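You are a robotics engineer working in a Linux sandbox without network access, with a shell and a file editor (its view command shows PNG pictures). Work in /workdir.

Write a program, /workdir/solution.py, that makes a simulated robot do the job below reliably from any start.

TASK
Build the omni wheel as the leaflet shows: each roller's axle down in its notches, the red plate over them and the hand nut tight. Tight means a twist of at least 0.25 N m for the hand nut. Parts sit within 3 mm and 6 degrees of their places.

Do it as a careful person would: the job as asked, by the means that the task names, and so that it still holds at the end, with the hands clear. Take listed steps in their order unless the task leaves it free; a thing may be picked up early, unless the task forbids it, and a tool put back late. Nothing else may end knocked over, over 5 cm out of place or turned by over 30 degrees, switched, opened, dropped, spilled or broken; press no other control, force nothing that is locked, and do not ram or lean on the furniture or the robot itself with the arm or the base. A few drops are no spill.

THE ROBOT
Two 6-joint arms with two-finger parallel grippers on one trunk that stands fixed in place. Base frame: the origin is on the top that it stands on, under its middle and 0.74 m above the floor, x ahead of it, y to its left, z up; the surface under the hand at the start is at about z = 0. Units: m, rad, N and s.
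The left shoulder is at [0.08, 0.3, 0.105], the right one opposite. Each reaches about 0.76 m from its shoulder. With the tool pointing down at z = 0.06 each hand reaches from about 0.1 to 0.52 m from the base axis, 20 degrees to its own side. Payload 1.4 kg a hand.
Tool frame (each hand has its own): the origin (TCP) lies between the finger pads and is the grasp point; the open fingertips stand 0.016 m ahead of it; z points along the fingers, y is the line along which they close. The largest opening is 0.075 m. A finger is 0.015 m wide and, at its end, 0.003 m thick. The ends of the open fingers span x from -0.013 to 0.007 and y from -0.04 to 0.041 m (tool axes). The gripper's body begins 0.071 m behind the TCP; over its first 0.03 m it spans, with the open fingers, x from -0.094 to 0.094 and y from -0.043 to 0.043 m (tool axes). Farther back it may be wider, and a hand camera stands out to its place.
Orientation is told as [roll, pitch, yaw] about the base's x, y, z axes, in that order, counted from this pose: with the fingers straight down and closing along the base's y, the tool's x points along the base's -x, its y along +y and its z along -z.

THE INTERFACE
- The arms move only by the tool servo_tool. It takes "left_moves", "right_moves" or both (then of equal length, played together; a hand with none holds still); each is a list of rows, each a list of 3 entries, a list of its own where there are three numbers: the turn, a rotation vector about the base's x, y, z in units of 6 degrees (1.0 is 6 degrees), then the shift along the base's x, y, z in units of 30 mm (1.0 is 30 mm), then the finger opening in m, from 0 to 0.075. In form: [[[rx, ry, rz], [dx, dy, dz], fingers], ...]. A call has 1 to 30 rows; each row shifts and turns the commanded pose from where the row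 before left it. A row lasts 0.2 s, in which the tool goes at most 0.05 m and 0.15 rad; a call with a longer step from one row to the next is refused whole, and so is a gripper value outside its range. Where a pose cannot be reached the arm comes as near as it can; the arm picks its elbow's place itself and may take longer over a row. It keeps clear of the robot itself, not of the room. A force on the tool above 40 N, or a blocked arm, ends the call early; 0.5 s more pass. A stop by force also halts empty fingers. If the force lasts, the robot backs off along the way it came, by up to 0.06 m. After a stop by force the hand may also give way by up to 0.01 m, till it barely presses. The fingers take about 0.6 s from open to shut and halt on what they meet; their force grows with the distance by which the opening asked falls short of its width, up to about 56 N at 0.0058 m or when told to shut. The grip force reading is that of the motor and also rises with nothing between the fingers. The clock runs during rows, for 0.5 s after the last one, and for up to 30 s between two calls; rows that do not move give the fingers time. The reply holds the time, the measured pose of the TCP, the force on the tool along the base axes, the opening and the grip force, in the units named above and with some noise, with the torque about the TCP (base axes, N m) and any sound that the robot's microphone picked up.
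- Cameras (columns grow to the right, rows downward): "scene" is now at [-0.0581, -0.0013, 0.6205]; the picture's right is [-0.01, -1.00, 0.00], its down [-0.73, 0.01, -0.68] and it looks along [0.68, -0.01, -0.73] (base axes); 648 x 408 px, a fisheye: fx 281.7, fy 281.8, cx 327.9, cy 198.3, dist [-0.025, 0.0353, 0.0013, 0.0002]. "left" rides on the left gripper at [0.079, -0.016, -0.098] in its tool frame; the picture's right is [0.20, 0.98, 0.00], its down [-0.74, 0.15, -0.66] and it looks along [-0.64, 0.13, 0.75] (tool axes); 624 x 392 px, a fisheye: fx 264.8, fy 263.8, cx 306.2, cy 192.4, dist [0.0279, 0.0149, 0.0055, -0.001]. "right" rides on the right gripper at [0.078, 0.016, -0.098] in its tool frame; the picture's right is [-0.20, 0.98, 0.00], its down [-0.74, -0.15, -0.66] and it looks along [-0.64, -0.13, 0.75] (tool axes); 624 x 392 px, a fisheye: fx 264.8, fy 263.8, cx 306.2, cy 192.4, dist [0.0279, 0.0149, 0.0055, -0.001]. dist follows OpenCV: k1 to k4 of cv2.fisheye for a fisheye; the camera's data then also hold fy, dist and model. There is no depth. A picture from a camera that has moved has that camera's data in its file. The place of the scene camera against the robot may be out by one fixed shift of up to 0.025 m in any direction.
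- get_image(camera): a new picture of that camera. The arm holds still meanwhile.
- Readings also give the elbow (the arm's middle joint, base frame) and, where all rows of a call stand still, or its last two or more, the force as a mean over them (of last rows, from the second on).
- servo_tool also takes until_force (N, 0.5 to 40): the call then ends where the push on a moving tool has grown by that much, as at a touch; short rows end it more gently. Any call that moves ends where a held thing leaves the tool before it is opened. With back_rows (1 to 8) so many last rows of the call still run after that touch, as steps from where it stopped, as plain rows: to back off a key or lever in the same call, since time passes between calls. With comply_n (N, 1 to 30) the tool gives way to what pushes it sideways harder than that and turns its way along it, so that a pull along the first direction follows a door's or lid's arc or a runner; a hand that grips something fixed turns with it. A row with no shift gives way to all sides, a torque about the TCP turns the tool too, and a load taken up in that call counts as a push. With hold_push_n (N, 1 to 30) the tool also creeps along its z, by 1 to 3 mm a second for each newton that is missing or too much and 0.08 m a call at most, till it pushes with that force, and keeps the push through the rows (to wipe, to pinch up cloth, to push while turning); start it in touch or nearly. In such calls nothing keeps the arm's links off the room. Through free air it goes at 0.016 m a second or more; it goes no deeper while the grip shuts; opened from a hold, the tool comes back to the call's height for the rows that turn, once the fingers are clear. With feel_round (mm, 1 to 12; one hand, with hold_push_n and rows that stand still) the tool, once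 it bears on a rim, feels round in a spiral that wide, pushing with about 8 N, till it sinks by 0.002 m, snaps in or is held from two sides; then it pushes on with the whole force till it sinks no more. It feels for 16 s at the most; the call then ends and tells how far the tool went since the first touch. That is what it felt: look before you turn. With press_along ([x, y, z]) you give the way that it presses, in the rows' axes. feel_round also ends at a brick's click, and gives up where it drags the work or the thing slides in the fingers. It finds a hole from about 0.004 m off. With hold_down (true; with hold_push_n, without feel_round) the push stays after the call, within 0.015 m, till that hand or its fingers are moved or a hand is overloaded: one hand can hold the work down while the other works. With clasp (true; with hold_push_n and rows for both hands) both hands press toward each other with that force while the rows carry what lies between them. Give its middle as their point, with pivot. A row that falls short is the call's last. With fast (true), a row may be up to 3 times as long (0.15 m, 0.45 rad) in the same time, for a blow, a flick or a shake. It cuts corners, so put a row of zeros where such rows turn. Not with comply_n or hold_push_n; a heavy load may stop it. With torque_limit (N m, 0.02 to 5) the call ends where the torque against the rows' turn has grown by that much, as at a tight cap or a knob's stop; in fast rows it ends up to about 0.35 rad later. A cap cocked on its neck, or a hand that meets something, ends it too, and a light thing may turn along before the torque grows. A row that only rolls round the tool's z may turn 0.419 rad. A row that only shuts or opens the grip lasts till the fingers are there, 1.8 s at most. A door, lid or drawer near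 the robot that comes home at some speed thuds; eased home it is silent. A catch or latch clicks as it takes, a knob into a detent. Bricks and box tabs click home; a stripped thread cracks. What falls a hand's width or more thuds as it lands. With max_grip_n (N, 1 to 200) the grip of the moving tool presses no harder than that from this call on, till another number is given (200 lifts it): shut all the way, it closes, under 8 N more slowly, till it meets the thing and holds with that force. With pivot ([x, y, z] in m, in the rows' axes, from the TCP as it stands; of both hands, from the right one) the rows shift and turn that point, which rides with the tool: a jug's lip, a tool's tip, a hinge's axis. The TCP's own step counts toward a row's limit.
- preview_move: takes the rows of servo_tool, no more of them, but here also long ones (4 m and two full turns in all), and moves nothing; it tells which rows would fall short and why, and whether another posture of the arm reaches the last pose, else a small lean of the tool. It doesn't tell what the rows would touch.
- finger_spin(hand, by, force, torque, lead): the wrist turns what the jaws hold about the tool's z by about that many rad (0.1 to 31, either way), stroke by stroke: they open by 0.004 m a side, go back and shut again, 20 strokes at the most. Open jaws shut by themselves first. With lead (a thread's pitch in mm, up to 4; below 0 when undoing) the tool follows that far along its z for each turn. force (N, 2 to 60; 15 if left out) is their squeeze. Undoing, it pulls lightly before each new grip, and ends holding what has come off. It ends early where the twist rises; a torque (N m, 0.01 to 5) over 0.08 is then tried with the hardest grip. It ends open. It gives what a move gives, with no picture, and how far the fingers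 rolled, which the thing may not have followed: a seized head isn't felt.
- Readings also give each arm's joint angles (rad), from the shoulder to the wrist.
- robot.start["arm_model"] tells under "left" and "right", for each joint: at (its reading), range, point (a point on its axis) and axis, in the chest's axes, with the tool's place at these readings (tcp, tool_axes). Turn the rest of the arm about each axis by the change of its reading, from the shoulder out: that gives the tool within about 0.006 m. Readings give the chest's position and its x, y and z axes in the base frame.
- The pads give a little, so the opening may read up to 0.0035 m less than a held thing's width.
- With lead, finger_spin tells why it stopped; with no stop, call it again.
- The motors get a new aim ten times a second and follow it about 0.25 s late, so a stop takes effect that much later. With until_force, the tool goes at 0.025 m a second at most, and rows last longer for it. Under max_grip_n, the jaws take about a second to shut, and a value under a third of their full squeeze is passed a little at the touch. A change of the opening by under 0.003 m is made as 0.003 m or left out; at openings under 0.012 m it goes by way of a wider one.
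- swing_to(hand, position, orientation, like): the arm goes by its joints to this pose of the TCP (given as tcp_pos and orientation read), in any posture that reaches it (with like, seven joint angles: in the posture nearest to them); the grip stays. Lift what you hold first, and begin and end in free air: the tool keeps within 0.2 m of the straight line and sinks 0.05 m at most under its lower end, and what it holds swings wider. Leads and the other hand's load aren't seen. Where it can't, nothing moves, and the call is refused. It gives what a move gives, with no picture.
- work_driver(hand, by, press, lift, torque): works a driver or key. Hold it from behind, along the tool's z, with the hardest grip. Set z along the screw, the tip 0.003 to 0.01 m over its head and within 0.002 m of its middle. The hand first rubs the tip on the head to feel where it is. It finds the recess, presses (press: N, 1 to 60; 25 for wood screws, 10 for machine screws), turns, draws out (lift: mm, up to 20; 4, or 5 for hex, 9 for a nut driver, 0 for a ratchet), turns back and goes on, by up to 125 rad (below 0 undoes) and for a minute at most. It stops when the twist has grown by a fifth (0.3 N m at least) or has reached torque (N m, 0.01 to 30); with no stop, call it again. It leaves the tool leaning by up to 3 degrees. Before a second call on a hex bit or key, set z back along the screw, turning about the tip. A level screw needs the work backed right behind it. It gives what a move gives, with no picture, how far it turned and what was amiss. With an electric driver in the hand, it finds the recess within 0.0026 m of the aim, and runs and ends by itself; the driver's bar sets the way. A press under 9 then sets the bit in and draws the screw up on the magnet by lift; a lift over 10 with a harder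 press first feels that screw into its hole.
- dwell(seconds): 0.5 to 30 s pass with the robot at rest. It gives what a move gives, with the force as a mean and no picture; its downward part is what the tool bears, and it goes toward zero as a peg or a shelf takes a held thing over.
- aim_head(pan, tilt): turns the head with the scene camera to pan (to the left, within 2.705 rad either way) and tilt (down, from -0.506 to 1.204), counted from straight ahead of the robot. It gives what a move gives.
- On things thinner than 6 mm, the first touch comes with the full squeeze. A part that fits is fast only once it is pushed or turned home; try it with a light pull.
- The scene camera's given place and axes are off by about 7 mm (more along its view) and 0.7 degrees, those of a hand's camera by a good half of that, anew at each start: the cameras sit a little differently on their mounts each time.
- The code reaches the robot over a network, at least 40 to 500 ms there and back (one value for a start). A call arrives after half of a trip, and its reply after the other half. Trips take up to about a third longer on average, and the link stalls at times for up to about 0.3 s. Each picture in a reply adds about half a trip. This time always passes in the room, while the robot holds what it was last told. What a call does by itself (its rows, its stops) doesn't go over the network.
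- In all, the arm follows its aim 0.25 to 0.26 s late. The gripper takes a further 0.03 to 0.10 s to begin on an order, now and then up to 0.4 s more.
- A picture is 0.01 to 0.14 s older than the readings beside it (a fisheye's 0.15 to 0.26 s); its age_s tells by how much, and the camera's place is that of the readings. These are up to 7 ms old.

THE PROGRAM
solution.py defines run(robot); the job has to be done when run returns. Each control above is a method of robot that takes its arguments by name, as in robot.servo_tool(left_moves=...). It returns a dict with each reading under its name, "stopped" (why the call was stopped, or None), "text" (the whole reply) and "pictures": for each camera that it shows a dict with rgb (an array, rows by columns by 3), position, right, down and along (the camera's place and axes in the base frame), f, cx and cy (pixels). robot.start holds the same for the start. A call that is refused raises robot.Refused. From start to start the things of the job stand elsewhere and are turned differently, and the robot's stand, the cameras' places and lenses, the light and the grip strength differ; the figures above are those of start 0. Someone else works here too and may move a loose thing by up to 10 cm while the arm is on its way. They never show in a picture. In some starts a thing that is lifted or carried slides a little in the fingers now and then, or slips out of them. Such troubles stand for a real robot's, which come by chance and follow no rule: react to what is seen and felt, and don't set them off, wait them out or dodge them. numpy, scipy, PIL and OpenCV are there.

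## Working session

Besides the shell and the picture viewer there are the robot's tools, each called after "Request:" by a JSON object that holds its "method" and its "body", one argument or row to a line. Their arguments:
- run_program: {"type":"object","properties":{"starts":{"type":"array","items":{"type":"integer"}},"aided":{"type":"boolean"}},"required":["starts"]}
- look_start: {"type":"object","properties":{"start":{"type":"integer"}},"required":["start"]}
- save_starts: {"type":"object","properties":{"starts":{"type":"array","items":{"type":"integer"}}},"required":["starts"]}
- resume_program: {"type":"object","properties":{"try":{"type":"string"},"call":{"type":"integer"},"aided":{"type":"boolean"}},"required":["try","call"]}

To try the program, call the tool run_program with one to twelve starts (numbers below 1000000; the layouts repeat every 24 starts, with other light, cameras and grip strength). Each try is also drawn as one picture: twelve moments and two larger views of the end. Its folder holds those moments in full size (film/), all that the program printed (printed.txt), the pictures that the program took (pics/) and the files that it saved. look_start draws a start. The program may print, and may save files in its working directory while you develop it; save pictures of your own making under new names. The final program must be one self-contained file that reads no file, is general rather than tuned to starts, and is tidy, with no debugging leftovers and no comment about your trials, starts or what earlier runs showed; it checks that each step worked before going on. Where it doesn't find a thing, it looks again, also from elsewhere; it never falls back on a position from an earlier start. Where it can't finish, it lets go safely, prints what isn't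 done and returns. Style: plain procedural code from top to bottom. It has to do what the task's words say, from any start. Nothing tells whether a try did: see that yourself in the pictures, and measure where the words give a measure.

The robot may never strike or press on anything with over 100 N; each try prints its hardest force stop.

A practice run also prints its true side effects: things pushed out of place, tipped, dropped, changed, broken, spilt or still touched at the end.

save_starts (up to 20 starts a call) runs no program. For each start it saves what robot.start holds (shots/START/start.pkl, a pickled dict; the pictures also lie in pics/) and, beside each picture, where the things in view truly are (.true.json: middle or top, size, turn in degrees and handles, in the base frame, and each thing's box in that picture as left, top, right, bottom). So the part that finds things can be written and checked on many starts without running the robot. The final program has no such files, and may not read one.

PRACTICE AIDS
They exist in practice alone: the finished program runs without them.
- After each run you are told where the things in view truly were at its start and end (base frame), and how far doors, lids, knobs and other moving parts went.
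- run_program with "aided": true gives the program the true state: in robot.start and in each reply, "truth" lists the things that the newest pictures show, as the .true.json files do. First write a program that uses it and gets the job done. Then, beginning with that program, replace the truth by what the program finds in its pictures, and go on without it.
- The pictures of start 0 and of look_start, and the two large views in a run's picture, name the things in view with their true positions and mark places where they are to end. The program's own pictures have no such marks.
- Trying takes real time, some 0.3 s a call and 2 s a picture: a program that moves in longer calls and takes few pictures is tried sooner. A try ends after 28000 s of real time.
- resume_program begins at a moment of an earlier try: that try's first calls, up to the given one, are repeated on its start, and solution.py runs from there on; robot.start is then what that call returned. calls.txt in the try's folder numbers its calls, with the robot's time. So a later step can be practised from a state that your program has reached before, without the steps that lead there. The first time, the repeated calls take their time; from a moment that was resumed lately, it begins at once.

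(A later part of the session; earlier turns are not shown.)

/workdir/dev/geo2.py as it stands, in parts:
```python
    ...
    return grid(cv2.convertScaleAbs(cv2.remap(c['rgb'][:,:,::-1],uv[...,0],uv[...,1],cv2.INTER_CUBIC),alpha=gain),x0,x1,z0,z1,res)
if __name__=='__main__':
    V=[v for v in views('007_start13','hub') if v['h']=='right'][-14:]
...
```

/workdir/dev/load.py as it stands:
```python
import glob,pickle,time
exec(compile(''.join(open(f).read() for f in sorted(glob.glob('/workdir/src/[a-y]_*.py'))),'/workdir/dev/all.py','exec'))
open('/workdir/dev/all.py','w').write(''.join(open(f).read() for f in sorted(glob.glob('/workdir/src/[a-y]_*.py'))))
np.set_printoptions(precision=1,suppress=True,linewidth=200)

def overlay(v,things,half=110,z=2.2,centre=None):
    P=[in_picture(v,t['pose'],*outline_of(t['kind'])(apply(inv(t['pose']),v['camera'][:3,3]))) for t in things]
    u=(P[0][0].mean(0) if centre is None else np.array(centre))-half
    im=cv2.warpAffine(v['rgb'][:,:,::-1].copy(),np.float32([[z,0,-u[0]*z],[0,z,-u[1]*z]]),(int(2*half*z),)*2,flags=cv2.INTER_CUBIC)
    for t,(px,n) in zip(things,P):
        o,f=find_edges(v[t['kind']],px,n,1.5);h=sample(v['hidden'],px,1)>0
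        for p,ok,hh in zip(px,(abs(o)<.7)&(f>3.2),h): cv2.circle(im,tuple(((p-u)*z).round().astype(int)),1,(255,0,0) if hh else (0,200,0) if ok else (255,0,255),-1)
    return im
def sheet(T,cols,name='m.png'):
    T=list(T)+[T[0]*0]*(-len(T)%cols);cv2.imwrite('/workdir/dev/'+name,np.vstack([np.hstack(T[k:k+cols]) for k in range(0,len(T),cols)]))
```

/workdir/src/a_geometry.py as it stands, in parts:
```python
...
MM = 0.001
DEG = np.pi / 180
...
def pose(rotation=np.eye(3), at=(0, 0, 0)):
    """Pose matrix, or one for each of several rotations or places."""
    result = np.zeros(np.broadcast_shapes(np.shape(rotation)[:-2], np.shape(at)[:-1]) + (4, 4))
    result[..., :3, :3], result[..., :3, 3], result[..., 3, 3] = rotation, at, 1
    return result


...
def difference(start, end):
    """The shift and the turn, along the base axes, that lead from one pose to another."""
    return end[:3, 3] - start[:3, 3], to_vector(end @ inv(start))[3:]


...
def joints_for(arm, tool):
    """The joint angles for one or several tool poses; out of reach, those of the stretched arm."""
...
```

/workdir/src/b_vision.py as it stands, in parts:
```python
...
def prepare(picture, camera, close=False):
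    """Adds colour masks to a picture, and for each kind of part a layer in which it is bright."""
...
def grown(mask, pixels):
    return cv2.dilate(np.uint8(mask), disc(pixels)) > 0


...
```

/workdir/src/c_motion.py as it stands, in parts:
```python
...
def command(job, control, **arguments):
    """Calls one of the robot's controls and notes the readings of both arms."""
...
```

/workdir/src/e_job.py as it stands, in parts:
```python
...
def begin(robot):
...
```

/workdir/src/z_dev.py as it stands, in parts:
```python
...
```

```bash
    return {"robot": robot, "arms": arms, "random": np.random.default_rng(0), "wheel": None, "things": [],
            "missed": [], "sought": None, "filled": np.zeros(8, bool), "grid": grid,
            "bare": np.zeros(grid.shape[:2], bool)}


def get_ready(job):
    find_room(job)
    survey(job)
    for arm in job["arms"]:
        find_mount(job, arm)
    for round_ in range(6):
        if job["wheel"]:
            break
        search(job, "hub", round_)
        survey(job)
    else:
        raise RuntimeError("the hub is not to be found")
    job["builder"], helper = sorted(job["arms"], key=lambda arm: norm(arm["base"] - job["wheel"]["pose"][:3, 3]))
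    park(job, helper)
    inspect_wheel(job, job["builder"], 4)


E
sed -i 's/^WIDE_OPEN = 0.075$/JOINT_LEVERS = np.array([0.45, 0.45, 0.35, 0.25, 0.18, 0.1])\nWHOLE_TABLE = (np.array([0.35, -0.05]), 0.75)  # middle and half width of the square that the arms can reach\nWIDE_OPEN = 0.075/; s/^SYMMETRY = /GRIP_WIDTH = {"roller": 24 * MM, "plate": 41 * MM, "nut": 36 * MM}\nSYMMETRY = /' src/a_geometry.py
cat > src/z_dev.py <<'E'
import pickle as _pk, time as _tm, traceback as _tb, os as _os, builtins as _bi
np.set_printoptions(precision=1, suppress=True, linewidth=220)
_S = {"n": 0, "truth": [], "pic": 0, "t0": _tm.time(), "seat": []}
_log = open("dbg.txt", "w", buffering=1)
def dlog(*a): _bi.print(f"[{_S['n']}]", *a, file=_log)
def print(*a):
    dlog("##", *a)
    if a[0] not in ("square", "table"): _bi.print(f"[{_S['n']}]", *a)
class _Proxy:
    def __init__(s, r): s._r = r; s.start = r.start; s.Refused = r.Refused
    def __getattr__(s, name):
        def call(**k):
            r = getattr(s._r, name)(**k); _S["n"] += 1
            if name == "get_image": _S["truth"] = r.get("truth", []); _S["pic"] += 1
            else:
                h = "left" if "left_moves" in k or k.get("hand") == "left" else "right"; rows = k.get(h + "_moves", [])
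                o = {a: b for a, b in k.items() if "moves" not in a}
                dlog("  >", name[:5], h[0], len(rows), np.sum([x[1] for x in rows], 0) * 30, o or "", "t", r.get("time"), np.array(r[h + "_tcp_pos"]) * 1000, "F", r[h + "_ft_force"], "Tz", r[h + "_torque"][2], "w", r[h + "_grip_width"], r["stopped"] or "",
                     *[l for l in r["text"].split("\n") if l and not l.startswith(("left_", "right_", "time", "chest", "head pan"))])
            return r
        return call
def _true(kind, at):
    c = [t for t in _S["truth"] if t["name"].endswith(kind)]
    return min(c, key=lambda t: norm(t["centre"] - at)) if c else None
def _mm(T): v = to_vector(T); return np.r_[v[:3] / MM, v[3:] / DEG]
def _keep(tag, view, **k):
    if KEEP:
        _os.makedirs("v", exist_ok=True)
        pic = {a: view[a] for a in ("f", "fy", "cx", "cy", "dist", "position", "right", "down", "along")}
        _pk.dump(dict(pic=pic, png=cv2.imencode(".png", view["rgb"])[1], camera=view["camera"], close=view["close"], hidden=np.packbits(view["hidden"]), truth=_S["truth"], **k), open(f"v/{_S['n']:04d}_{tag}.pkl", "wb"))
def debug(tag, *a):
    if tag == "survey":
        job, view = a; dlog("survey", *[f"{t['kind'][0]}{t['fit']:.2f}{(t['pose'][:2,3]*1000).round()}" for t in filter(None, [job["wheel"]] + job["things"])]); _keep(tag, view, things=job["things"])
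    elif tag == "mount":
        arm, view, f = a; dlog("mount", arm["name"], round(f["fit"], 2), _mm(inv(tool_of(arm)) @ f["pose"])); _keep(tag, view, arm=arm)
    elif tag == "learn":
        arm, view, f, miss, sur = a; L = arm["landmark"]; t = _true(f["kind"], L[:3, 3])
        dlog("learn", f["kind"], f"fit {f['fit']:.2f} seen {f['seen']:.2f} sur {sur:.0f} miss", np.r_[miss[:3] / MM, miss[3:] / DEG], "err", arm["errors"] / DEG, "at", _mm(L), (t["centre"], t["yaw"], t["tilt"]) if t else "")
        _keep(tag, view, arm=arm, things=[dict(f, pose=L)])
    elif tag == "held":
        arm, view, f = a; H = arm["mount"] @ inv(view["camera"]) @ f["pose"]; t = _true(f["kind"], f["pose"][:3, 3])
        dlog("held", f["kind"], f"fit {f['fit']:.2f} seen {f['seen']:.2f}", H[:3, 3] / MM, "axis", H[:3, 0 if f["kind"] == "roller" else 2] / DEG, "was", arm["held"]["pose"][:3, 3] / MM, "at", f["pose"][:3, 3] / MM, (t["centre"], t["yaw"], t["tilt"]) if t else ""); _keep(tag, view, arm=arm, things=[f])
    elif tag == "missing":
        arm, view, t = a; dlog("missing", t["kind"], _mm(t["pose"])); _keep(tag, view, arm=arm, things=[t])
    elif tag == "seat":
        i, view, seat, r = a; _S["seat"].append(f"{i}:{r['fit']:.2f}/{off_seat(view, seat, r['pose'])/MM:.1f}" if r["fit"] else f"{i}:-")
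    elif tag == "seats":
        dlog("seats", a[0]["filled"] * 1, *_S["seat"]); _S["seat"] = []
    elif tag == "grasp":
        arm, t, c, hold = a; dlog("grasp", arm["name"], t["kind"], _mm(t["pose"]), round(c, 1), Rotation.from_matrix(hold[:3, :3] @ DOWN).as_euler("ZXY", True))
    elif tag == "line":
        R = tool_of(_S["job"]["builder"])[:3, :3]; dlog("line", a[0] / MM, a[1] @ R / MM, a[2] @ R / DEG)
    elif tag == "put": dlog("put", a[0]["name"], _mm(a[1]), round(a[2], 1))
    elif tag == "down": dlog("down", _mm(a[0]["pose"]))
    elif tag == "mark":
        job = a[0]; _S["job"] = job; dlog("MARK", *a[1:], round(_tm.time() - _S["t0"])); _pk.dump({k: v for k, v in job.items() if k != "robot"}, open(f"job{_S['n']}.pkl", "wb"))
    else: dlog(tag, *a)
def restore(robot, path):
    job = _pk.load(open(path, "rb")); job["robot"] = _Proxy(robot); _S["job"] = job; _S["n"] = int(path.split("job")[-1][:-4]); return job
KEEP = True
E
cat > build.sh <<'E'
#!/bin/bash
# usage: build.sh extra.py  -> development solution.py
cd /workdir; cat src/[a-y]_*.py src/z_dev.py "$@" > solution.py; python -m py_compile solution.py
E
chmod +x build.sh; cat > dev/x1.py <<'E'
def run(robot):
    job = begin(_Proxy(robot)); _S["job"] = job
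    try:
        get_ready(job)
        for k in range(2):
            debug("mark", job, "roller", k)
            seat_roller(job, job["builder"])
        debug("mark", job, "end")
    except Exception: print(_tb.format_exc())
E
./build.sh dev/x1.py; df -h /workdir | tail -1
```

```text
/dev/vda        252G  1.9G   80G   3% /
```

Request:
{"method": "run_program", "body": {
  "starts": [21],
  "aided": true
}}

```text
start 21: the program ran to its end; ended at 83 s after 49 calls; force stops 0; side effects: omni roller is still touched; picture: runs/008_start21/film.png
truly, at the start (base frame, m): omni wheel hub middle [0.272, -0.078, 0.026], turned 113.0 degrees; rubber roller middle [0.183, 0.246, 0.012], turned -50.0 degrees; rubber roller middle [0.254, 0.226, 0.012], turned 125.0 degrees; rubber roller middle [0.395, 0.154, 0.012], turned -140.0 degrees; rubber roller middle [0.135, 0.032, 0.012], turned 178.0 degrees; rubber roller middle [0.102, -0.111, 0.012], turned 84.0 degrees; rubber roller middle [0.258, -0.22, 0.012], turned 7.0 degrees; rubber roller middle [0.435, -0.323, 0.012], turned 144.0 degrees; rubber roller middle [0.047, -0.11, 0.012], turned 52.0 degrees; clamp plate middle [0.258, -0.548, 0.009], turned -108.0 degrees; hand nut middle [0.323, 0.265, 0.009], turned -149.0 degrees; roller rack middle [0.254, -0.315, 0.004], turned -90.0 degrees; roller rack middle [0.254, 0.115, 0.004], turned -90.0 degrees; leaflet middle [0.574, -0.014, 0.133], turned -103.0 degrees
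truly, at the end (base frame, m): omni wheel hub middle [0.272, -0.078, 0.026], turned 113.0 degrees; rubber roller middle [0.183, 0.246, 0.012], turned -50.0 degrees; rubber roller middle [0.254, 0.226, 0.012], turned 125.0 degrees; rubber roller middle [0.395, 0.154, 0.012], turned -140.0 degrees; rubber roller middle [0.295, -0.023, 0.033], turned 158.0 degrees; rubber roller middle [0.102, -0.111, 0.012], turned 84.0 degrees; rubber roller middle [0.258, -0.22, 0.012], turned 7.0 degrees; rubber roller middle [0.435, -0.323, 0.012], turned 144.0 degrees; rubber roller middle [0.047, -0.11, 0.012], turned 52.0 degrees; clamp plate middle [0.258, -0.548, 0.009], turned -108.0 degrees; hand nut middle [0.323, 0.265, 0.009], turned -149.0 degrees; roller rack middle [0.254, 0.115, 0.004], turned -90.0 degrees; leaflet middle [0.574, -0.014, 0.133], turned -103.0 degrees; roller rack middle [0.254, -0.315, 0.004], turned -90.0 degrees
[49] Traceback (most recent call last):
  File "solution.py", line 1239, in run
    seat_roller(job, job["builder"])
    ~~~~~~~~~~~^^^^^^^^^^^^^^^^^^^^^
  File "solution.py", line 1130, in seat_roller
    line_up(job, arm, place, 16 * MM)
    ~~~~~~~^^^^^^^^^^^^^^^^^^^^^^^^^^
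  File "solution.py", line 1121, in line_up
    raise RuntimeError(f"the {arm['held']['kind']} could not be lined up with its place")
RuntimeError: the roller could not be lined up with its place
```

```bash
cd /workdir; wc -l src/*; cut -c1-230 runs/008_start21/dbg.txt | head -90
```

```text
  227 src/a_geometry.py
  283 src/b_vision.py
  214 src/c_motion.py
  221 src/d_look.py
  227 src/e_job.py
   60 src/z_dev.py
 1232 total
[1]   > aim_h r 0 0.0 {'pan': -0.15, 'tilt': 1.0} t 1.5 [ 398.2 -296.4  121.4] F [-0.2, -0.5, -0.3] Tz -0.01 w 0.075 
[2]   > dwell r 0 0.0 {'seconds': 0.5} t 3.0 [ 398.2 -296.4  121.4] F [-0.2, 0.6, 0.5] Tz -0.01 w 0.075 
[3] ## table [ 8. 24. 71. 32.] [0.7 0.6 0.1 0.8] [1. 0. 0.]
[4] survey h0.89[272. -78.] n1.00[326. 266.] n0.79[-94. 290.] n0.61[ 421. -308.] n0.61[ 661. -335.] n0.58[658. 349.] n0.51[152. 343.] p0.97[ 261. -551.] r1.00[184. 247.] r1.00[257. 227.] r1.00[398. 155.] r1.00[  47. -110.] r1.00[ 
[5]   > servo l 2 [0 0 0]  t 8.0 [395.9 296.5 116.6] F [1.3, -0.2, 0.4] Tz -0.01 w 0.075  left joints allow a turn about the tool's z of: [2.094, -2.094]
[6] mount left 1.0 [-4.9  2.7 -0.3  0.3 -0.1 -0.1]
[7]   > servo r 2 [0 0 0]  t 10.2 [ 398.2 -296.4  121.5] F [0.1, 0.5, 0.1] Tz 0.05 w 0.075  right joints allow a turn about the tool's z of: [2.094, -2.094]
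[8] mount right 0.99 [-2.   3.1  3.  -0.   0.5 -0.1]
[9]   > servo l 14 [-250.4  238.4  -26.6]  t 15.0 [145.3 535.9  90.1] F [1.1, 2.5, 0.0] Tz -0.01 w 0.075  left joints allow a turn about the tool's z of: [2.094, -2.094]
[10]   > servo r 9 [-91.6 198.6 -31.5]  t 18.1 [304.1 -98.   89. ] F [1.5, -0.3, -2.3] Tz 0.05 w 0.075  right joints allow a turn about the tool's z of: [0.873, -3.316]
[11] learn hub fit 1.00 seen 0.86 sur 3433 miss [ 0.  -0.   2.3  0.5 -2.9  0. ] err [-0.   0.2  0.6  2.1  0.1 -0. ] at [262.3 -73.9  -0.    0.   -0.   19.9] ([0.272, -0.078, 0.026], 113.0, 0)
[11] seats [0 0 0 0 0 0 0 0] 0:- 1:- 4:- 5:- 6:- 7:-
[12]   > servo r 24 [-87.8  62.2   4.2]  t 25.1 [218.4 -36.   94.1] F [0.3, 1.4, 0.6] Tz -0.05 w 0.075  right joints allow a turn about the tool's z of: [3.491, -0.698]
[13] learn hub fit 1.00 seen 0.90 sur 3 miss [-4.3 -7.9  2.8  0.6 -0.8  0.2] err [ 0.   1.6 -0.4  2.   0.3  2.6] at [263.6 -75.2  -0.    0.   -0.   22.6] ([0.272, -0.078, 0.026], 113.0, 0)
[13] seats [0 0 0 0 0 0 0 0] 0:- 1:- 2:- 3:- 4:- 5:-
[14]   > servo r 13 [ 57.3 -15.3   2.1]  t 29.8 [275.5 -52.4  96.6] F [-1.5, -2.2, -0.7] Tz 0.06 w 0.075  right joints allow a turn about the tool's z of: [2.269, -1.92]
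[15] learn hub fit 1.00 seen 0.97 sur 3 miss [-1.4 -0.9 -2.9  0.2  0.3 -0.3] err [ 0.3  1.2 -0.6  2.2  0.   2.7] at [262.4 -76.   -0.    0.    0.   22.6] ([0.272, -0.078, 0.026], 113.0, 0)
[15] seats [0 0 0 0 0 0 0 0] 0:- 1:- 2:- 3:- 4:- 6:- 7:-
[16]   > servo r 19 [  9.5 -75.7  -3. ]  t 35.5 [ 286.6 -127.2   92.4] F [0.3, 1.7, 3.5] Tz 0.0 w 0.075  right joints allow a turn about the tool's z of: [0.175, -4.014]
[17] learn hub fit 1.00 seen 0.93 sur 3 miss [ 4.1 -0.4  1.9 -0.1  0.2 -0. ] err [0.3 0.8 0.3 2.1 0.  3.3] at [262.3 -76.7  -0.    0.   -0.   23.1] ([0.272, -0.078, 0.026], 113.0, 0)
[17] seats [0 0 0 0 0 0 0 0] 0:- 3:- 4:- 5:- 6:- 7:-
[17] MARK roller 0 35
[18] survey h1.00[262. -77.] n1.00[326. 266.] n0.78[-94. 290.] n0.50[-91. 319.] n0.48[ 338. -280.] r1.00[  47. -110.] r1.00[398. 155.] r1.00[257. 227.] r1.00[184. 247.] r1.00[ 102. -111.] r1.00[136.  32.] r1.00[ 442. -327.] r0.90[
[18] grasp right roller [135.6  31.9  11.8   0.   -0.   -1.6] 0.5 [-0.  0.  0.]
[19]   > servo r 12 [-149.3  170.9  -17.4]  t 42.5 [135.5  43.5  79.5] F [-1.2, -2.5, 2.0] Tz 0.0 w 0.038  right joints allow a turn about the tool's z of: [0.698, -3.491]
[20] learn roller fit 0.97 seen 1.00 sur 3450 miss [ 0.   0.   0.   2.  -0.7  0. ] err [0.3 0.8 0.3 2.1 0.  3.3] at [119.4  33.6  12.    0.2  -0.   -1.7] ([0.135, 0.032, 0.012], 178.0, 0)
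[20] grasp right roller [119.4  33.6  12.    0.2  -0.   -1.7] 1.0 [-0.  0. 10.]
[21]   > servo r 3 [-6.9  1.  -3. ]  t 45.0 [128.8  43.9  73.5] F [-2.3, -3.6, -1.1] Tz -0.01 w 0.038  right joints allow a turn about the tool's z of: [0.698, -3.491]
[22] learn roller fit 0.97 seen 1.00 sur 2 miss [ 0.9 -1.2 -0.2  0.1  0.2 -0.5] err [0.4 0.7 0.3 2.1 0.1 3.4] at [119.5  32.8  11.9   0.2  -0.   -1.8] ([0.135, 0.032, 0.012], 178.0, 0)
[23]   > servo r 4 [ -2.3   0.4 -27.1]  t 47.6 [128.6  46.   48.3] F [-0.1, 0.8, 1.5] Tz 0.0 w 0.038  right joints allow a turn about the tool's z of: [0.698, -3.491]
[24] learn roller fit 0.97 seen 1.00 sur 1 miss [-0.8  0.3  0.2  2.2 -0.9  0.1] err [0.3 0.7 0.3 2.1 0.2 3.4] at [119.2  32.7  11.9   0.4  -0.   -1.8] ([0.135, 0.032, 0.012], 178.0, 0)
[25]   > servo r 6 [ -4.5  -0.8 -23.6]  t 50.6 [124.4  44.8  25.5] F [0.3, 0.3, 1.5] Tz 0.0 w 0.038  right joints allow a turn about the tool's z of: [0.698, -3.491]
[27]   > servo r 2 [0 0 0]  t 53.2 [123.6  44.6  24. ] F [-0.5, -1.0, 0.2] Tz 0.03 w 0.0225  right joints allow a turn about the tool's z of: [0.698, -3.491]
[29]   > servo r 6 [ 4.3 -1.1 49.8]  t 56.2 [126.4  41.8  69.7] F [-1.5, -1.7, -1.5] Tz 0.02 w 0.0225  right joints allow a turn about the tool's z of: [0.698, -3.491]
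[30]   > servo r 2 [1.8 1.9 4.3]  t 57.6 [129.   45.4  74.5] F [0.8, 1.5, 0.1] Tz 0.01 w 0.0225  right joints allow a turn about the tool's z of: [0.698, -3.491]
[31] held roller fit 0.88 seen 0.41 [-1.  -0.2  7. ] axis [-56.5   0.5  -9.6] was [-3.2  0.7  7.3] at [123.   33.5  63. ] ([0.138, 0.033, 0.063], 178.0, 5)
[32]   > servo r 7 [165.3 -60.5   0.4]  t 60.9 [293.7 -15.4  77.5] F [-2.2, -1.7, -1.7] Tz -0.07 w 0.0225  right joints allow a turn about the tool's z of: [0.873, -3.316]
[33] held roller fit 0.90 seen 0.41 [-1.  -0.2  6.9] axis [-56.5   0.4  -9.8] was [-1.  -0.2  7. ] at [283.6 -22.4  66.2] ([0.297, -0.024, 0.068], 157.0, 4)
[33] learn hub fit 1.00 seen 0.82 sur 6978 miss [ 0.   0.  -0.2  0.1  0.3 -0. ] err [ 0.3  0.7  0.3  2.  -0.   3.4] at [259.8 -76.    0.    0.    0.   23.4] ([0.272, -0.078, 0.026], 113.0, 0)
[33] line 16.0 [-3.  -2.1 36.9] [-0.2  0.4 -0.7]
[34]   > servo r 6 [ -2.9   0.5 -37. ]  t 64.0 [292.6 -14.2  43.3] F [-0.9, -0.4, 1.4] Tz 0.0 w 0.0225  right joints allow a turn about the tool's z of: [0.873, -3.316]
[35]   > servo r 2 [-1.2 -0.2 -2.5]  t 65.5 [291.4 -14.9  40. ] F [1.8, 1.7, 0.9] Tz -0.02 w 0.0225  right joints allow a turn about the tool's z of: [0.873, -3.316]
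[36]   > servo r 2 [0.  0.5 0.8]  t 66.9 [290.3 -14.6  39. ] F [0.7, 1.0, 1.0] Tz 0.01 w 0.0225  right joints allow a turn about the tool's z of: [0.873, -3.316]
[37] held roller fit 0.88 seen 0.41 [-1.  -0.2  6.9] axis [-56.4  -0.2  -9.8] was [-1.  -0.2  6.9] at [280.5 -22.5  28. ] ([0.294, -0.025, 0.03], 158.0, 3)
[37] learn hub fit 0.99 seen 0.75 sur 1 miss [-0.5  0.7 -0.4  0.  -0.2  0.1] err [ 0.2  0.6  0.3  2.1 -0.   3.4] at [259.2 -76.3  -0.    0.    0.   23.4] ([0.272, -0.078, 0.026], 113.0, 0)
[37] line 16.0 [ 0.8  0.6 -1.2] [ 0.2 -0.1 -0.6]
[38]   > servo r 2 [-0.4  0.8  1.3]  t 69.2 [289.2 -14.9  39.3] F [-1.5, -1.7, -0.9] Tz -0.02 w 0.0225  right joints allow a turn about the tool's z of: [0.873, -3.316]
[39]   > servo r 2 [1.2 1.1 1.2]  t 70.6 [291.1 -12.9  42.1] F [-1.3, -1.9, -0.8] Tz -0.04 w 0.0225  right joints allow a turn about the tool's z of: [0.873, -3.316]
[40]   > servo r 2 [-0.7 -0.9 -1.6]  t 72.0 [291.2 -12.7  41.8] F [0.1, 0.3, -0.3] Tz 0.05 w 0.0225  right joints allow a turn about the tool's z of: [0.873, -3.316]
[41] held roller fit 0.91 seen 0.42 [-0.9 -0.1  6.7] axis [-56.4   0.9 -10. ] was [-1.  -0.2  6.9] at [281.7 -21.2  30.9] ([0.296, -0.023, 0.032], 158.0, 3)
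[41] learn hub fit 0.99 seen 0.76 sur 0 miss [-0.3 -0.  -0.1  0.  -0.1  0. ] err [ 0.1  0.6  0.3  2.1 -0.   3.4] at [259.  -76.4  -0.    0.    0.   23.4] ([0.272, -0.078, 0.026], 113.0, 0)
[41] line 16.0 [ 0.6 -1.9  1.4] [-0.4  0.2  1. ]
[42]   > servo r 2 [-1.4 -1.5 -1.3]  t 74.3 [288.8 -15.8  36.7] F [2.2, 2.6, -0.1] Tz 0.02 w 0.0225  right joints allow a turn about the tool's z of: [0.873, -3.316]
[43]   > servo r 2 [1.5 1.7 3.6]  t 75.7 [289.9 -14.7  39.5] F [1.2, 0.9, -0.4] Tz 0.01 w 0.0225  right joints allow a turn about the tool's z of: [0.873, -3.316]
[44]   > servo r 2 [0.4 0.6 0.8]  t 77.1 [289.7 -14.4  40.2] F [0.5, 0.5, -0.6] Tz -0.03 w 0.0225  right joints allow a turn about the tool's z of: [0.873, -3.316]
[45] held roller fit 0.90 seen 0.40 [-1.1 -0.2  7.1] axis [-56.2  -0.1 -11.4] was [-0.9 -0.1  6.7] at [280.3 -22.9  29.1] ([0.293, -0.024, 0.03], 157.0, 3)
[45] learn hub fit 0.98 seen 0.73 sur 3 miss [ 0.7 -0.9  0.5  0.  -0.2 -0.2] err [0.3 0.7 0.3 2.1 0.  3.4] at [258.9 -76.7   0.    0.    0.   23.4] ([0.272, -0.078, 0.026], 113.0, 0)
[45] line 16.0 [-1.   0.2 -1.2] [ 0.3  1.3 -0.9]
[46]   > servo r 2 [ 1.2 -0.5  0.8]  t 79.3 [292.6 -13.3  43.9] F [-3.3, -0.6, -0.7] Tz -0.01 w 0.0225  right joints allow a turn about the tool's z of: [0.873, -3.316]
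[47]   > servo r 2 [-1.2 -1.5 -2.9]  t 80.7 [291.9 -14.5  41.6] F [-0.1, 0.1, -0.7] Tz -0.05 w 0.0225  right joints allow a turn about the tool's z of: [0.873, -3.316]
[48]   > servo r 2 [-0.5 -0.3 -0.6]  t 82.2 [291.5 -14.4  42. ] F [-0.4, -1.0, 0.0] Tz -0.05 w 0.0225  right joints allow a turn about the tool's z of: [0.873, -3.316]
[49] held roller fit 0.93 seen 0.40 [-1.2 -0.3  7.2] axis [-56.4  -0.8 -10.1] was [-1.1 -0.2  7.1] at [281.  -22.1  30.7] ([0.295, -0.023, 0.033], 158.0, 3)
[49] learn hub fit 0.98 seen 0.76 sur 1 miss [-0.5 -0.2 -0.2 -0.   0.2 -0.1] err [0.3 0.6 0.3 2.1 0.  3.5] at [258.9 -76.7   0.    0.    0.   23.4] ([0.272, -0.078, 0.026], 113.0, 0)
[49] line 16.0 [ 0.3 -1.5  1.7] [0.4 0.1 0.1]
[49] ## Traceback (most recent call last):
  File "solution.py", line 1239, in run
    seat_roller(job, job["builder"])
    ~~~~~~~~~~~^^^^^^^^^^^^^^^^^^^^^
  File "solution.py", line 1130, in seat_roller
    line_up(job, arm, place, 16 * MM)
    ~~~~~~~^^^^^^^^^^^^^^^^^^^^^^^^^^
  File "solution.py", line 1121, in line_up
    raise RuntimeError(f"the {arm['held']['kind']} could not be lined up with its place")
RuntimeError: the roller could not be lined up with its place
```

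```bash
cd /workdir; cat > dev/x2.py <<'E'
def run(robot):
    job = begin(_Proxy(robot)); _S["job"] = job; arm = job["arms"][1]
    command(job, "dwell", seconds=0.5); c = arm["read"][:3, 3] / MM; R0 = arm["read"].copy()
    def go(steps, **k):
        nonlocal c
        r = command(job, "servo_tool", right_moves=[[[0, 0, 0], list(np.array(s) / 30), 0.04] for s in steps], **k); c = c + np.sum(steps, 0)
        return np.r_[arm["read"][:3, 3] / MM - c, (joints_for(arm, arm["read"]) - joints_for(arm, pose(R0[:3, :3], c * MM))) * 1000], r["time"]
    O = [0, 0, 0]
    dlog("E", *go([[-10, 0, -3]] * 3))
    for k in range(16): dlog("E hold", *go([O]))
    for k in range(4): command(job, "dwell", seconds=4); dlog("E dwell", *go([O]))
    for k in range(4):
        dlog("E down", *go([[0, 0, -2]] * 8 + [O])); dlog("E up  ", *go([[0, 0, 2]] * 8 + [O]))
    for k in range(12): dlog("E step", *go([[0.5, 0.5, 0]] if k < 6 else [[-.5, -.5, 0]]))
    for k in range(8):
        amp = [0, 6, -5, 4, -3, 2.2, -1.5, 0.8, 0]
        dlog("E dith", *go([np.array([1, 1, 1]) * d + (np.array([1, -1, 0]) * (k % 2 * 2 - 1) if i == 0 else 0) for i, d in enumerate(np.diff(amp))] + [O]))
E
./build.sh dev/x2.py; cat > dev/show.py <<'E'
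from load import *
import sys
def loadview(f):
    d=pickle.load(open(f,'rb'));rgb=cv2.imdecode(d['png'],1);v=prepare(dict(d['pic'],rgb=rgb),d['camera'],d['close']);v['hidden']=np.unpackbits(d['hidden'])[:rgb.size//3].reshape(rgb.shape[:2])>0
    return v,d
if __name__=='__main__':
    run=glob.glob('/workdir/runs/'+sys.argv[1])[0];half=int(sys.argv[2]);T=[]
    for k in sys.argv[3:]:
        n,_,tag=k.partition('_');f=sorted(glob.glob(f'{run}/v/{int(n):04d}_{tag}*'))[0];v,d=loadview(f)
        v['rgb']=v['rgb'].copy();v['rgb'][v['hidden']&grown(~v['hidden'],1)]=(0,255,255)
        im=overlay(v,d.get('things',[]),half,(320 if len(sys.argv)<10 else 240)/half,None if half<150 and d.get('things') else (312,196));cv2.putText(im,f.split('/')[-1],(5,20),0,.6,(0,255,0),1);T.append(im)
    sheet(T,min(len(T),3 if len(sys.argv)<10 else 4))
E
cd dev; python show.py 008_start21 90 24 31 49_held
```

```text
(no output)
```

View /workdir/dev/m.png

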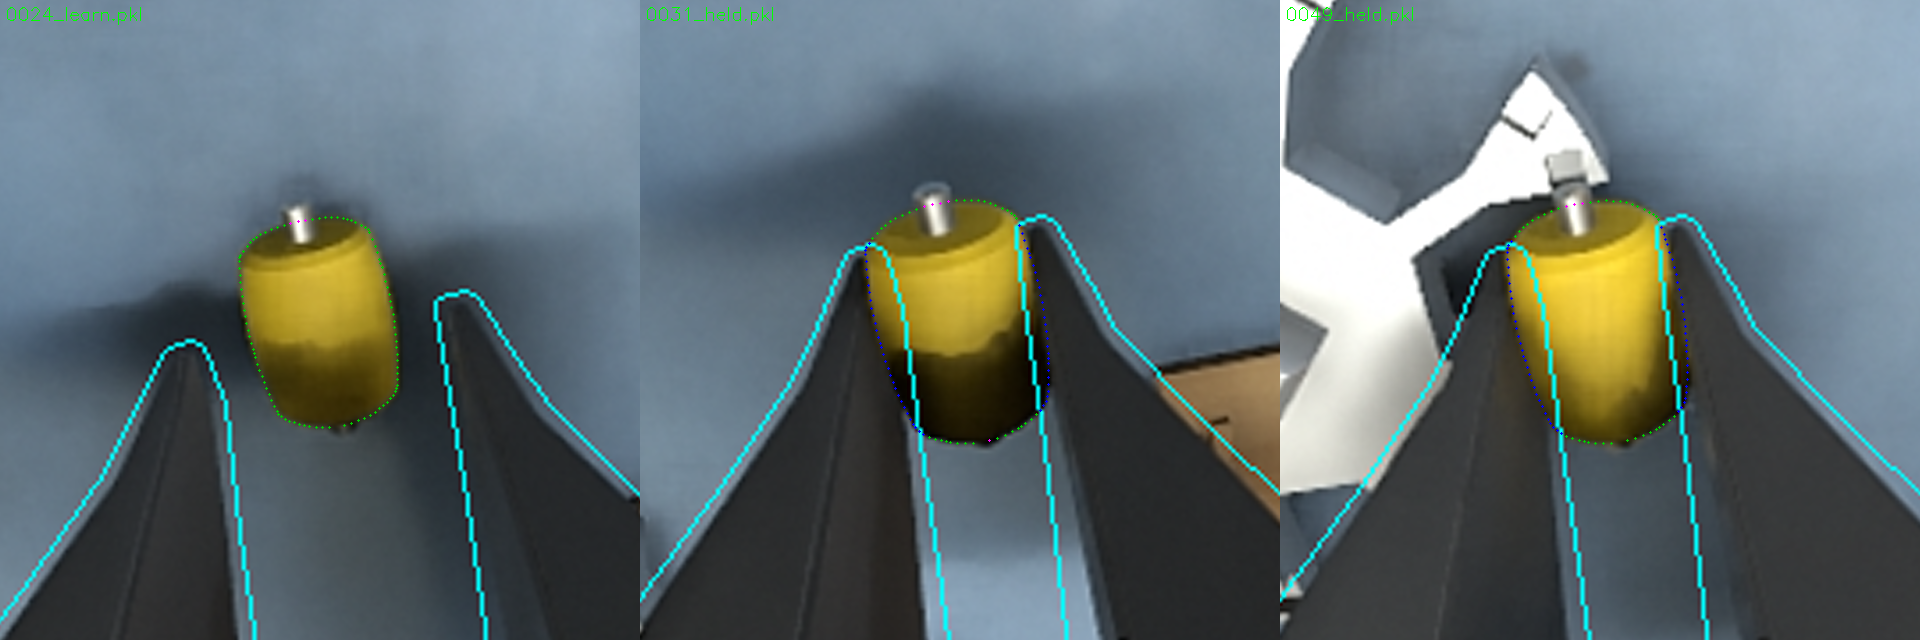

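Request:
{"method": "run_program", "body": {
  "starts": [21],
  "aided": true
}}

```text
start 21: the program ran to its end; ended at 108 s after 54 calls; force stops 0; side effects: none; picture: runs/009_start21/film.png
truly, at the start (base frame, m): omni wheel hub middle [0.272, -0.078, 0.026], turned 113.0 degrees; rubber roller middle [0.183, 0.246, 0.012], turned -50.0 degrees; rubber roller middle [0.254, 0.226, 0.012], turned 125.0 degrees; rubber roller middle [0.395, 0.154, 0.012], turned -140.0 degrees; rubber roller middle [0.135, 0.032, 0.012], turned 178.0 degrees; rubber roller middle [0.102, -0.111, 0.012], turned 84.0 degrees; rubber roller middle [0.258, -0.22, 0.012], turned 7.0 degrees; rubber roller middle [0.435, -0.323, 0.012], turned 144.0 degrees; rubber roller middle [0.047, -0.11, 0.012], turned 52.0 degrees; clamp plate middle [0.258, -0.548, 0.009], turned -108.0 degrees; hand nut middle [0.323, 0.265, 0.009], turned -149.0 degrees; roller rack middle [0.254, -0.315, 0.004], turned -90.0 degrees; roller rack middle [0.254, 0.115, 0.004], turned -90.0 degrees; leaflet middle [0.574, -0.014, 0.133], turned -103.0 degrees
truly, at the end (base frame, m): omni wheel hub middle [0.272, -0.078, 0.026], turned 113.0 degrees; rubber roller middle [0.183, 0.246, 0.012], turned -50.0 degrees; rubber roller middle [0.254, 0.226, 0.012], turned 125.0 degrees; rubber roller middle [0.395, 0.154, 0.012], turned -140.0 degrees; rubber roller middle [0.135, 0.032, 0.012], turned 178.0 degrees; rubber roller middle [0.102, -0.111, 0.012], turned 84.0 degrees; rubber roller middle [0.258, -0.22, 0.012], turned 7.0 degrees; rubber roller middle [0.435, -0.323, 0.012], turned 144.0 degrees; rubber roller middle [0.047, -0.11, 0.012], turned 52.0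 degrees; clamp plate middle [0.258, -0.548, 0.009], turned -108.0 degrees; hand nut middle [0.323, 0.265, 0.009], turned -149.0 degrees; roller rack middle [0.254, -0.315, 0.004], turned -90.0 degrees; roller rack middle [0.254, 0.115, 0.004], turned -90.0 degrees; leaflet middle [0.574, -0.014, 0.133], turned -103.0 degrees
```

```bash
cd /workdir; grep " E " runs/009_start21/dbg.txt
```

```text
[2] E [ 0.2 -0.4 -1.2 -1.2  7.5 -4.   3.4  0.   1.2] 3.0
[3] E hold [-0.1 -0.4 -1.3 -0.7  8.3 -4.2  4.9 -0.9  0.7] 4.2
[4] E hold [-0.2 -0.4 -1.2 -0.7  7.9 -4.   5.2 -0.9  0.7] 5.4
[5] E hold [-0.2 -0.4 -1.2 -0.7  7.9 -4.   5.2 -0.9  0.7] 6.6
[6] E hold [-0.3 -0.4 -1.2 -0.7  7.5 -3.5  5.  -0.9  0.7] 7.8
[7] E hold [-0.3 -0.4 -1.2 -0.7  7.5 -3.5  5.  -0.9  0.7] 9.1
[8] E hold [-0.3 -0.4 -1.2 -0.7  7.5 -3.5  5.  -0.9  0.7] 10.3
[9] E hold [-0.3 -0.4 -1.2 -0.7  7.5 -3.5  5.  -0.9  0.7] 11.6
[10] E hold [-0.2 -0.4 -1.1 -0.7  7.9 -4.4  5.5 -0.9  0.7] 12.8
[11] E hold [-0.2 -0.4 -1.1 -0.7  7.9 -4.4  5.5 -0.9  0.7] 14.1
[12] E hold [-0.2 -0.4 -1.1 -0.7  7.9 -4.4  5.5 -0.9  0.7] 15.3
[13] E hold [-0.2 -0.4 -1.1 -0.7  7.9 -4.4  5.5 -0.9  0.7] 16.5
[14] E hold [-0.3 -0.4 -1.1 -0.7  7.5 -3.9  5.4 -0.9  0.7] 17.6
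[15] E hold [-0.3 -0.4 -1.1 -0.7  7.5 -3.9  5.4 -0.9  0.7] 18.8
[16] E hold [-0.3 -0.4 -1.1 -0.7  7.5 -3.9  5.4 -0.9  0.7] 20.1
[17] E hold [-0.3 -0.4 -1.1 -0.7  7.5 -3.9  5.4 -0.9  0.7] 21.3
[18] E hold [-0.3 -0.4 -1.1 -0.7  7.5 -3.9  5.4 -0.9  0.7] 22.5
[20] E dwell [-0.4 -0.4 -1.1 -0.7  7.1 -3.3  5.3 -0.9  0.7] 28.8
[22] E dwell [-0.5 -0.4 -1.1 -0.7  6.7 -2.8  5.1 -0.9  0.7] 35.1
[24] E dwell [-0.6 -0.4 -1.1 -0.7  6.3 -2.3  5.  -0.9  0.7] 41.4
[26] E dwell [-0.6 -0.4 -1.  -0.7  6.3 -2.7  5.4 -0.9  0.7] 47.7
[27] E down [  0.2  -0.3   1.6  -0.4   4.1 -11.1  11.   -1.    0.4] 50.4
[28] E up   [-0.2 -0.1 -2.7  0.4  4.2  6.1 -5.2 -1.   1.6] 53.3
[29] E down [ 0.7 -0.3  1.  -0.9  4.3 -9.4  7.1  0.   0.9] 56.1
[30] E up   [-0.6  0.  -3.   0.4  4.5  7.2 -4.7 -0.9 -0.4] 58.9
[31] E down [ 0.   0.  -0.1  0.2  3.8 -4.   4.1 -0.   1.8] 61.8
[32] E up   [ 0.  -0.2 -2.6 -0.6  5.   4.7 -4.6  0.   0.6] 64.7
[33] E down [ 0.4 -0.2  0.6 -0.6  1.4 -4.2  2.9 -0.   0.6] 67.5
[34] E up   [ 0.1 -0.2 -2.1 -0.6  4.4  3.3 -3.6  0.   0.6] 70.4
[35] E step [-0.3 -0.7 -2.1 -2.   2.7  5.4 -4.2  0.   2. ] 71.8
[36] E step [-0.7 -0.5 -1.8 -0.7 -0.8  8.5 -5.8 -1.   2.7] 73.0
[37] E step [-0.6 -0.7 -1.1 -1.2 -2.3  7.5 -5.1 -1.1  3.2] 74.3
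[38] E step [-0.4 -0.3 -0.3 -0.6 -2.5  4.4 -2.9 -0.1  2.6] 75.5
[39] E step [-0.5 -0.8  0.7 -1.9 -4.9  3.3 -1.3 -0.1  3.9] 76.7
[40] E step [-0.7 -1.2  0.4 -3.  -5.7  5.6 -2.8 -0.1  5. ] 77.9
[41] E step [-0.3 -0.7  0.4 -1.7 -4.1  3.4 -2.2 -0.1  3.7] 79.1
[42] E step [ 0.3 -0.4  0.4 -0.8 -1.7  0.1 -1.4 -0.1  2.8] 80.3
[43] E step [ 0.5 -0.5  0.4 -1.4  1.  -3.1  1.1 -0.   1.4] 81.5
[44] E step [ 1.   0.   0.4 -0.   3.  -5.8  1.8 -0.   0. ] 82.8
[45] E step [ 1.5  0.2  0.4  0.5  5.  -8.5  2.5 -0.  -0.5] 84.1
[46] E step [ 1.  -0.1 -0.6 -0.1  5.9 -5.2  1.2 -0.9 -1.9] 85.3
[47] E dith [-0.8 -0.5 -0.2 -0.9 -1.3  2.9  0.4 -1.   0.9] 88.1
[48] E dith [ 0.1 -0.3  0.6 -0.4  2.3 -5.   4.8 -1.   0.4] 90.9
[49] E dith [-0.7  0.3 -0.3  1.3 -0.8  2.7  0.2 -0.9 -1.3] 93.7
[50] E dith [ 0.2 -0.6  0.8 -1.2  0.8 -4.2  3.4 -1.   1.2] 96.5
[51] E dith [-0.5  0.2 -0.1  1.1 -2.   3.  -1.  -1.  -1.1] 99.4
[52] E dith [-0.3  0.  -0.9 -0.2  3.6 -0.3  1.7  0.1 -0.8] 102.2
[53] E dith [-0.5 -0.9 -0.5 -2.4  1.8  0.3  1.9 -0.   3.4] 105.1
[54] E dith [-0.5  0.8 -0.4  3.   1.9 -0.2  2.3 -0.9 -1. ] 107.9
```

```bash
cd /workdir; cat > dev/x2.py <<'E'
def run(robot):
    job = begin(_Proxy(robot)); _S["job"] = job; arm = job["arms"][1]
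    command(job, "dwell", seconds=0.5); c = arm["read"][:3, 3] / MM; R0 = arm["read"].copy()
    def go(tag, steps, g=0.0, **k):
        nonlocal c
        try: r = command(job, "servo_tool", right_moves=[[[0, 0, 0], list(np.array(s) / 30), g] for s in steps], **k); c = c + np.sum(steps, 0)
        except robot.Refused as e: dlog("E refused", e); return
        dlog("E", tag, arm["read"][:3, 3] / MM - c, round(arm["read"][2, 3] / MM, 1), difference(R0, arm["read"])[1] / DEG, r["right_ft_force"], r["time"], r["stopped"], *[l for l in r["text"].split("\n") if l and not l.startswith(("left", "right_", "right j", "time", "chest", "head pan"))])
    O = [0, 0, 0]
    go("side", [[0, -20, -8]] * 8 + [O])
    go("push3", [O] * 3, hold_push_n=3, press_along=[0, 0, -1])
    go("push3", [O] * 15, hold_push_n=3, press_along=[0, 0, -1])
    go("hold", [O] * 2)
    go("up10", [[0, 0, 1]] * 10); go("up10", [[0, 0, 1]] * 10)
    go("dn18", [[0, 0, -1]] * 18)
    for k in range(5): go("dn2", [[0, 0, -1]] * 2 + [O] * 2)
    go("up10", [[0, 0, 1]] * 10); go("up10", [[0, 0, 1]] * 10)
    go("until", [[0, 0, -1.5]] * 25, until_force=6)
    c = arm["read"][:3, 3] / MM
    go("up10", [[0, 0, 1]] * 10)
    go("push20", [O] * 15, hold_push_n=20)
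    c = arm["read"][:3, 3] / MM
    go("hold", [O] * 2)
    go("up10", [[0, 0, 1]] * 10); go("up50", [[0, 0, 5]] * 10)
    go("far", [[25, 0, 0]] * 8); go("hold", [O] * 2); go("back", [[-25, 0, 0]] * 8 + [O])
    go("open", [O], g=0.075)
E
./build.sh dev/x2.py; sed -i 's/("left_", "right_", "time"/("left_", "right_", "left j", "right j", "time"/' src/z_dev.py
```

```text
(no output)
```

Request:
{"method": "run_program", "body": {
  "starts": [21],
  "aided": true
}}

```text
start 21: the program ran to its end; ended at 63 s after 25 calls; force stops 0; side effects: none; picture: runs/010_start21/film.png
truly, at the start (base frame, m): omni wheel hub middle [0.272, -0.078, 0.026], turned 113.0 degrees; rubber roller middle [0.183, 0.246, 0.012], turned -50.0 degrees; rubber roller middle [0.254, 0.226, 0.012], turned 125.0 degrees; rubber roller middle [0.395, 0.154, 0.012], turned -140.0 degrees; rubber roller middle [0.135, 0.032, 0.012], turned 178.0 degrees; rubber roller middle [0.102, -0.111, 0.012], turned 84.0 degrees; rubber roller middle [0.258, -0.22, 0.012], turned 7.0 degrees; rubber roller middle [0.435, -0.323, 0.012], turned 144.0 degrees; rubber roller middle [0.047, -0.11, 0.012], turned 52.0 degrees; clamp plate middle [0.258, -0.548, 0.009], turned -108.0 degrees; hand nut middle [0.323, 0.265, 0.009], turned -149.0 degrees; roller rack middle [0.254, -0.315, 0.004], turned -90.0 degrees; roller rack middle [0.254, 0.115, 0.004], turned -90.0 degrees; leaflet middle [0.574, -0.014, 0.133], turned -103.0 degrees
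truly, at the end (base frame, m): omni wheel hub middle [0.272, -0.078, 0.026], turned 113.0 degrees; rubber roller middle [0.183, 0.246, 0.012], turned -50.0 degrees; rubber roller middle [0.254, 0.226, 0.012], turned 125.0 degrees; rubber roller middle [0.395, 0.154, 0.012], turned -140.0 degrees; rubber roller middle [0.135, 0.032, 0.012], turned 178.0 degrees; rubber roller middle [0.102, -0.111, 0.012], turned 84.0 degrees; rubber roller middle [0.258, -0.22, 0.012], turned 7.0 degrees; rubber roller middle [0.435, -0.323, 0.012], turned 144.0 degrees; rubber roller middle [0.047, -0.11, 0.012], turned 52.0 degrees; clamp plate middle [0.245, -0.495, 0.009], turned -107.0 degrees; hand nut middle [0.323, 0.265, 0.009], turned -149.0 degrees; roller rack middle [0.254, -0.315, 0.004], turned -90.0 degrees; roller rack middle [0.254, 0.115, 0.004], turned -90.0 degrees; leaflet middle [0.574, -0.014, 0.133], turned -103.0 degrees
```

```bash
cd /workdir; grep " E " runs/010_start21/dbg.txt
```

```text
[2] E side [-1.1 -0.2  1. ] 58.4 [ 0.   0.  -0.1] [-3.8, 2.0, -1.2] 4.2 None
[3] E push3 [ 0.5 -0.9 -5.3] 52.1 [-0.1 -0.3 -0.1] [0.4, -0.4, 0.3] 5.8 None
[4] E push3 [  1.4  -1.4 -41.4] 16.0 [-0.1 -0.4  0. ] [3.0, -0.5, 4.1] 9.8 None
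[5] E hold [  1.4  -1.4 -41.4] 16.0 [-0.1 -0.4  0. ] [2.0, -2.0, 2.9] 11.2 None
[6] E up10 [ -0.6  -1.1 -50.1] 17.3 [-0.1  0.   0. ] [-6.3, 3.1, -0.7] 14.2 None
[7] E up10 [ -0.8  -1.  -52.4] 25.0 [ 0.2  0.3 -0. ] [-1.3, -0.2, -1.7] 17.2 None
[8] E dn18 [  0.8  -1.1 -43.4] 16.0 [-0.1 -0.3  0. ] [-0.2, -0.1, 2.7] 21.9 None
[9] E dn2 [  0.8  -1.5 -41.4] 16.0 [-0.1 -0.4  0. ] [2.1, 0.4, 3.6] 23.7 None
[10] E dn2 [  0.9  -1.6 -39.6] 15.8 [-0.1 -0.4  0. ] [3.2, -1.1, 5.0] 25.5 None
[11] E dn2 [  1.2  -1.9 -37.6] 15.8 [-0.1 -0.4  0. ] [3.7, -0.3, 6.3] 27.3 None
[12] E dn2 [  1.4  -1.4 -35.8] 15.6 [-0.1 -0.4  0. ] [2.1, 0.1, 5.6] 29.2 None
[13] E dn2 [  1.3  -1.7 -34. ] 15.4 [-0.2 -0.6  0. ] [1.8, -0.8, 7.4] 31.1 None
[14] E up10 [  0.8  -1.4 -43.3] 16.1 [-0.2 -0.5  0. ] [-1.6, 1.1, 1.9] 34.1 None
[15] E up10 [ -0.3  -1.2 -49.8] 19.6 [0. 0. 0.] [-0.8, 0.3, -0.8] 37.1 None
[16] E until [  0.1  -0.9 -14.8] 17.1 [-0.1 -0.1  0.1] [-2.9, 1.3, 0.1] 40.1 stopped in row 9 (right hand): the force on the tool changed by as much as was asked; the commanded pose now lies on the row's line, as far along as the tool got stopped in row 9 (right hand): the force on the tool changed by as much as was asked; the commanded pose now lies on the row's line, as far along as the tool got
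[17] E up10 [-0.6  0.  -4.7] 22.4 [ 0.2  0.3 -0. ] [-1.0, 0.0, -0.5] 43.2 None
[18] E push20 [  1.3  -1.  -13.7] 13.4 [-0.9 -1.7  0. ] [2.1, -1.0, 19.0] 47.3 None
[19] E hold [0. 0. 0.] 13.4 [-0.9 -1.7  0. ] [2.2, -0.4, 18.3] 48.7 None
[20] E up10 [-0.1 -0.1 -9.1] 14.3 [-0.9 -1.7  0. ] [0.5, 0.2, 13.4] 51.7 None
[21] E up50 [ -1.8   0.9 -38.4] 35.0 [-0.3 -0.3  0. ] [2.2, -0.3, -0.6] 54.9 None
[22] E far [-92.4  -8.3 -40.7] 32.7 [-2. -5. -0.] [-14.8, 4.9, -4.3] 56.7 None right hand out of reach, approached as far as the arm can: row 4 (row 4: joint 4 at its end (1 is at the shoulder); short by 0.009 m and 0.0 rad)
[23] E hold [-89.8  -8.6 -41.4] 32.0 [-2.1 -5.6  0.1] [-13.7, 4.3, -4.5] 58.1 None
[24] E back [-110.5    2.1  -40.4] 33.0 [-0.1  0.4  0.1] [3.7, -1.9, 0.4] 61.0 None
[25] E open [-110.6    2.1  -40. ] 33.4 [ 0.1  0.1 -0. ] [2.0, -0.5, -0.3] 62.8 None
```

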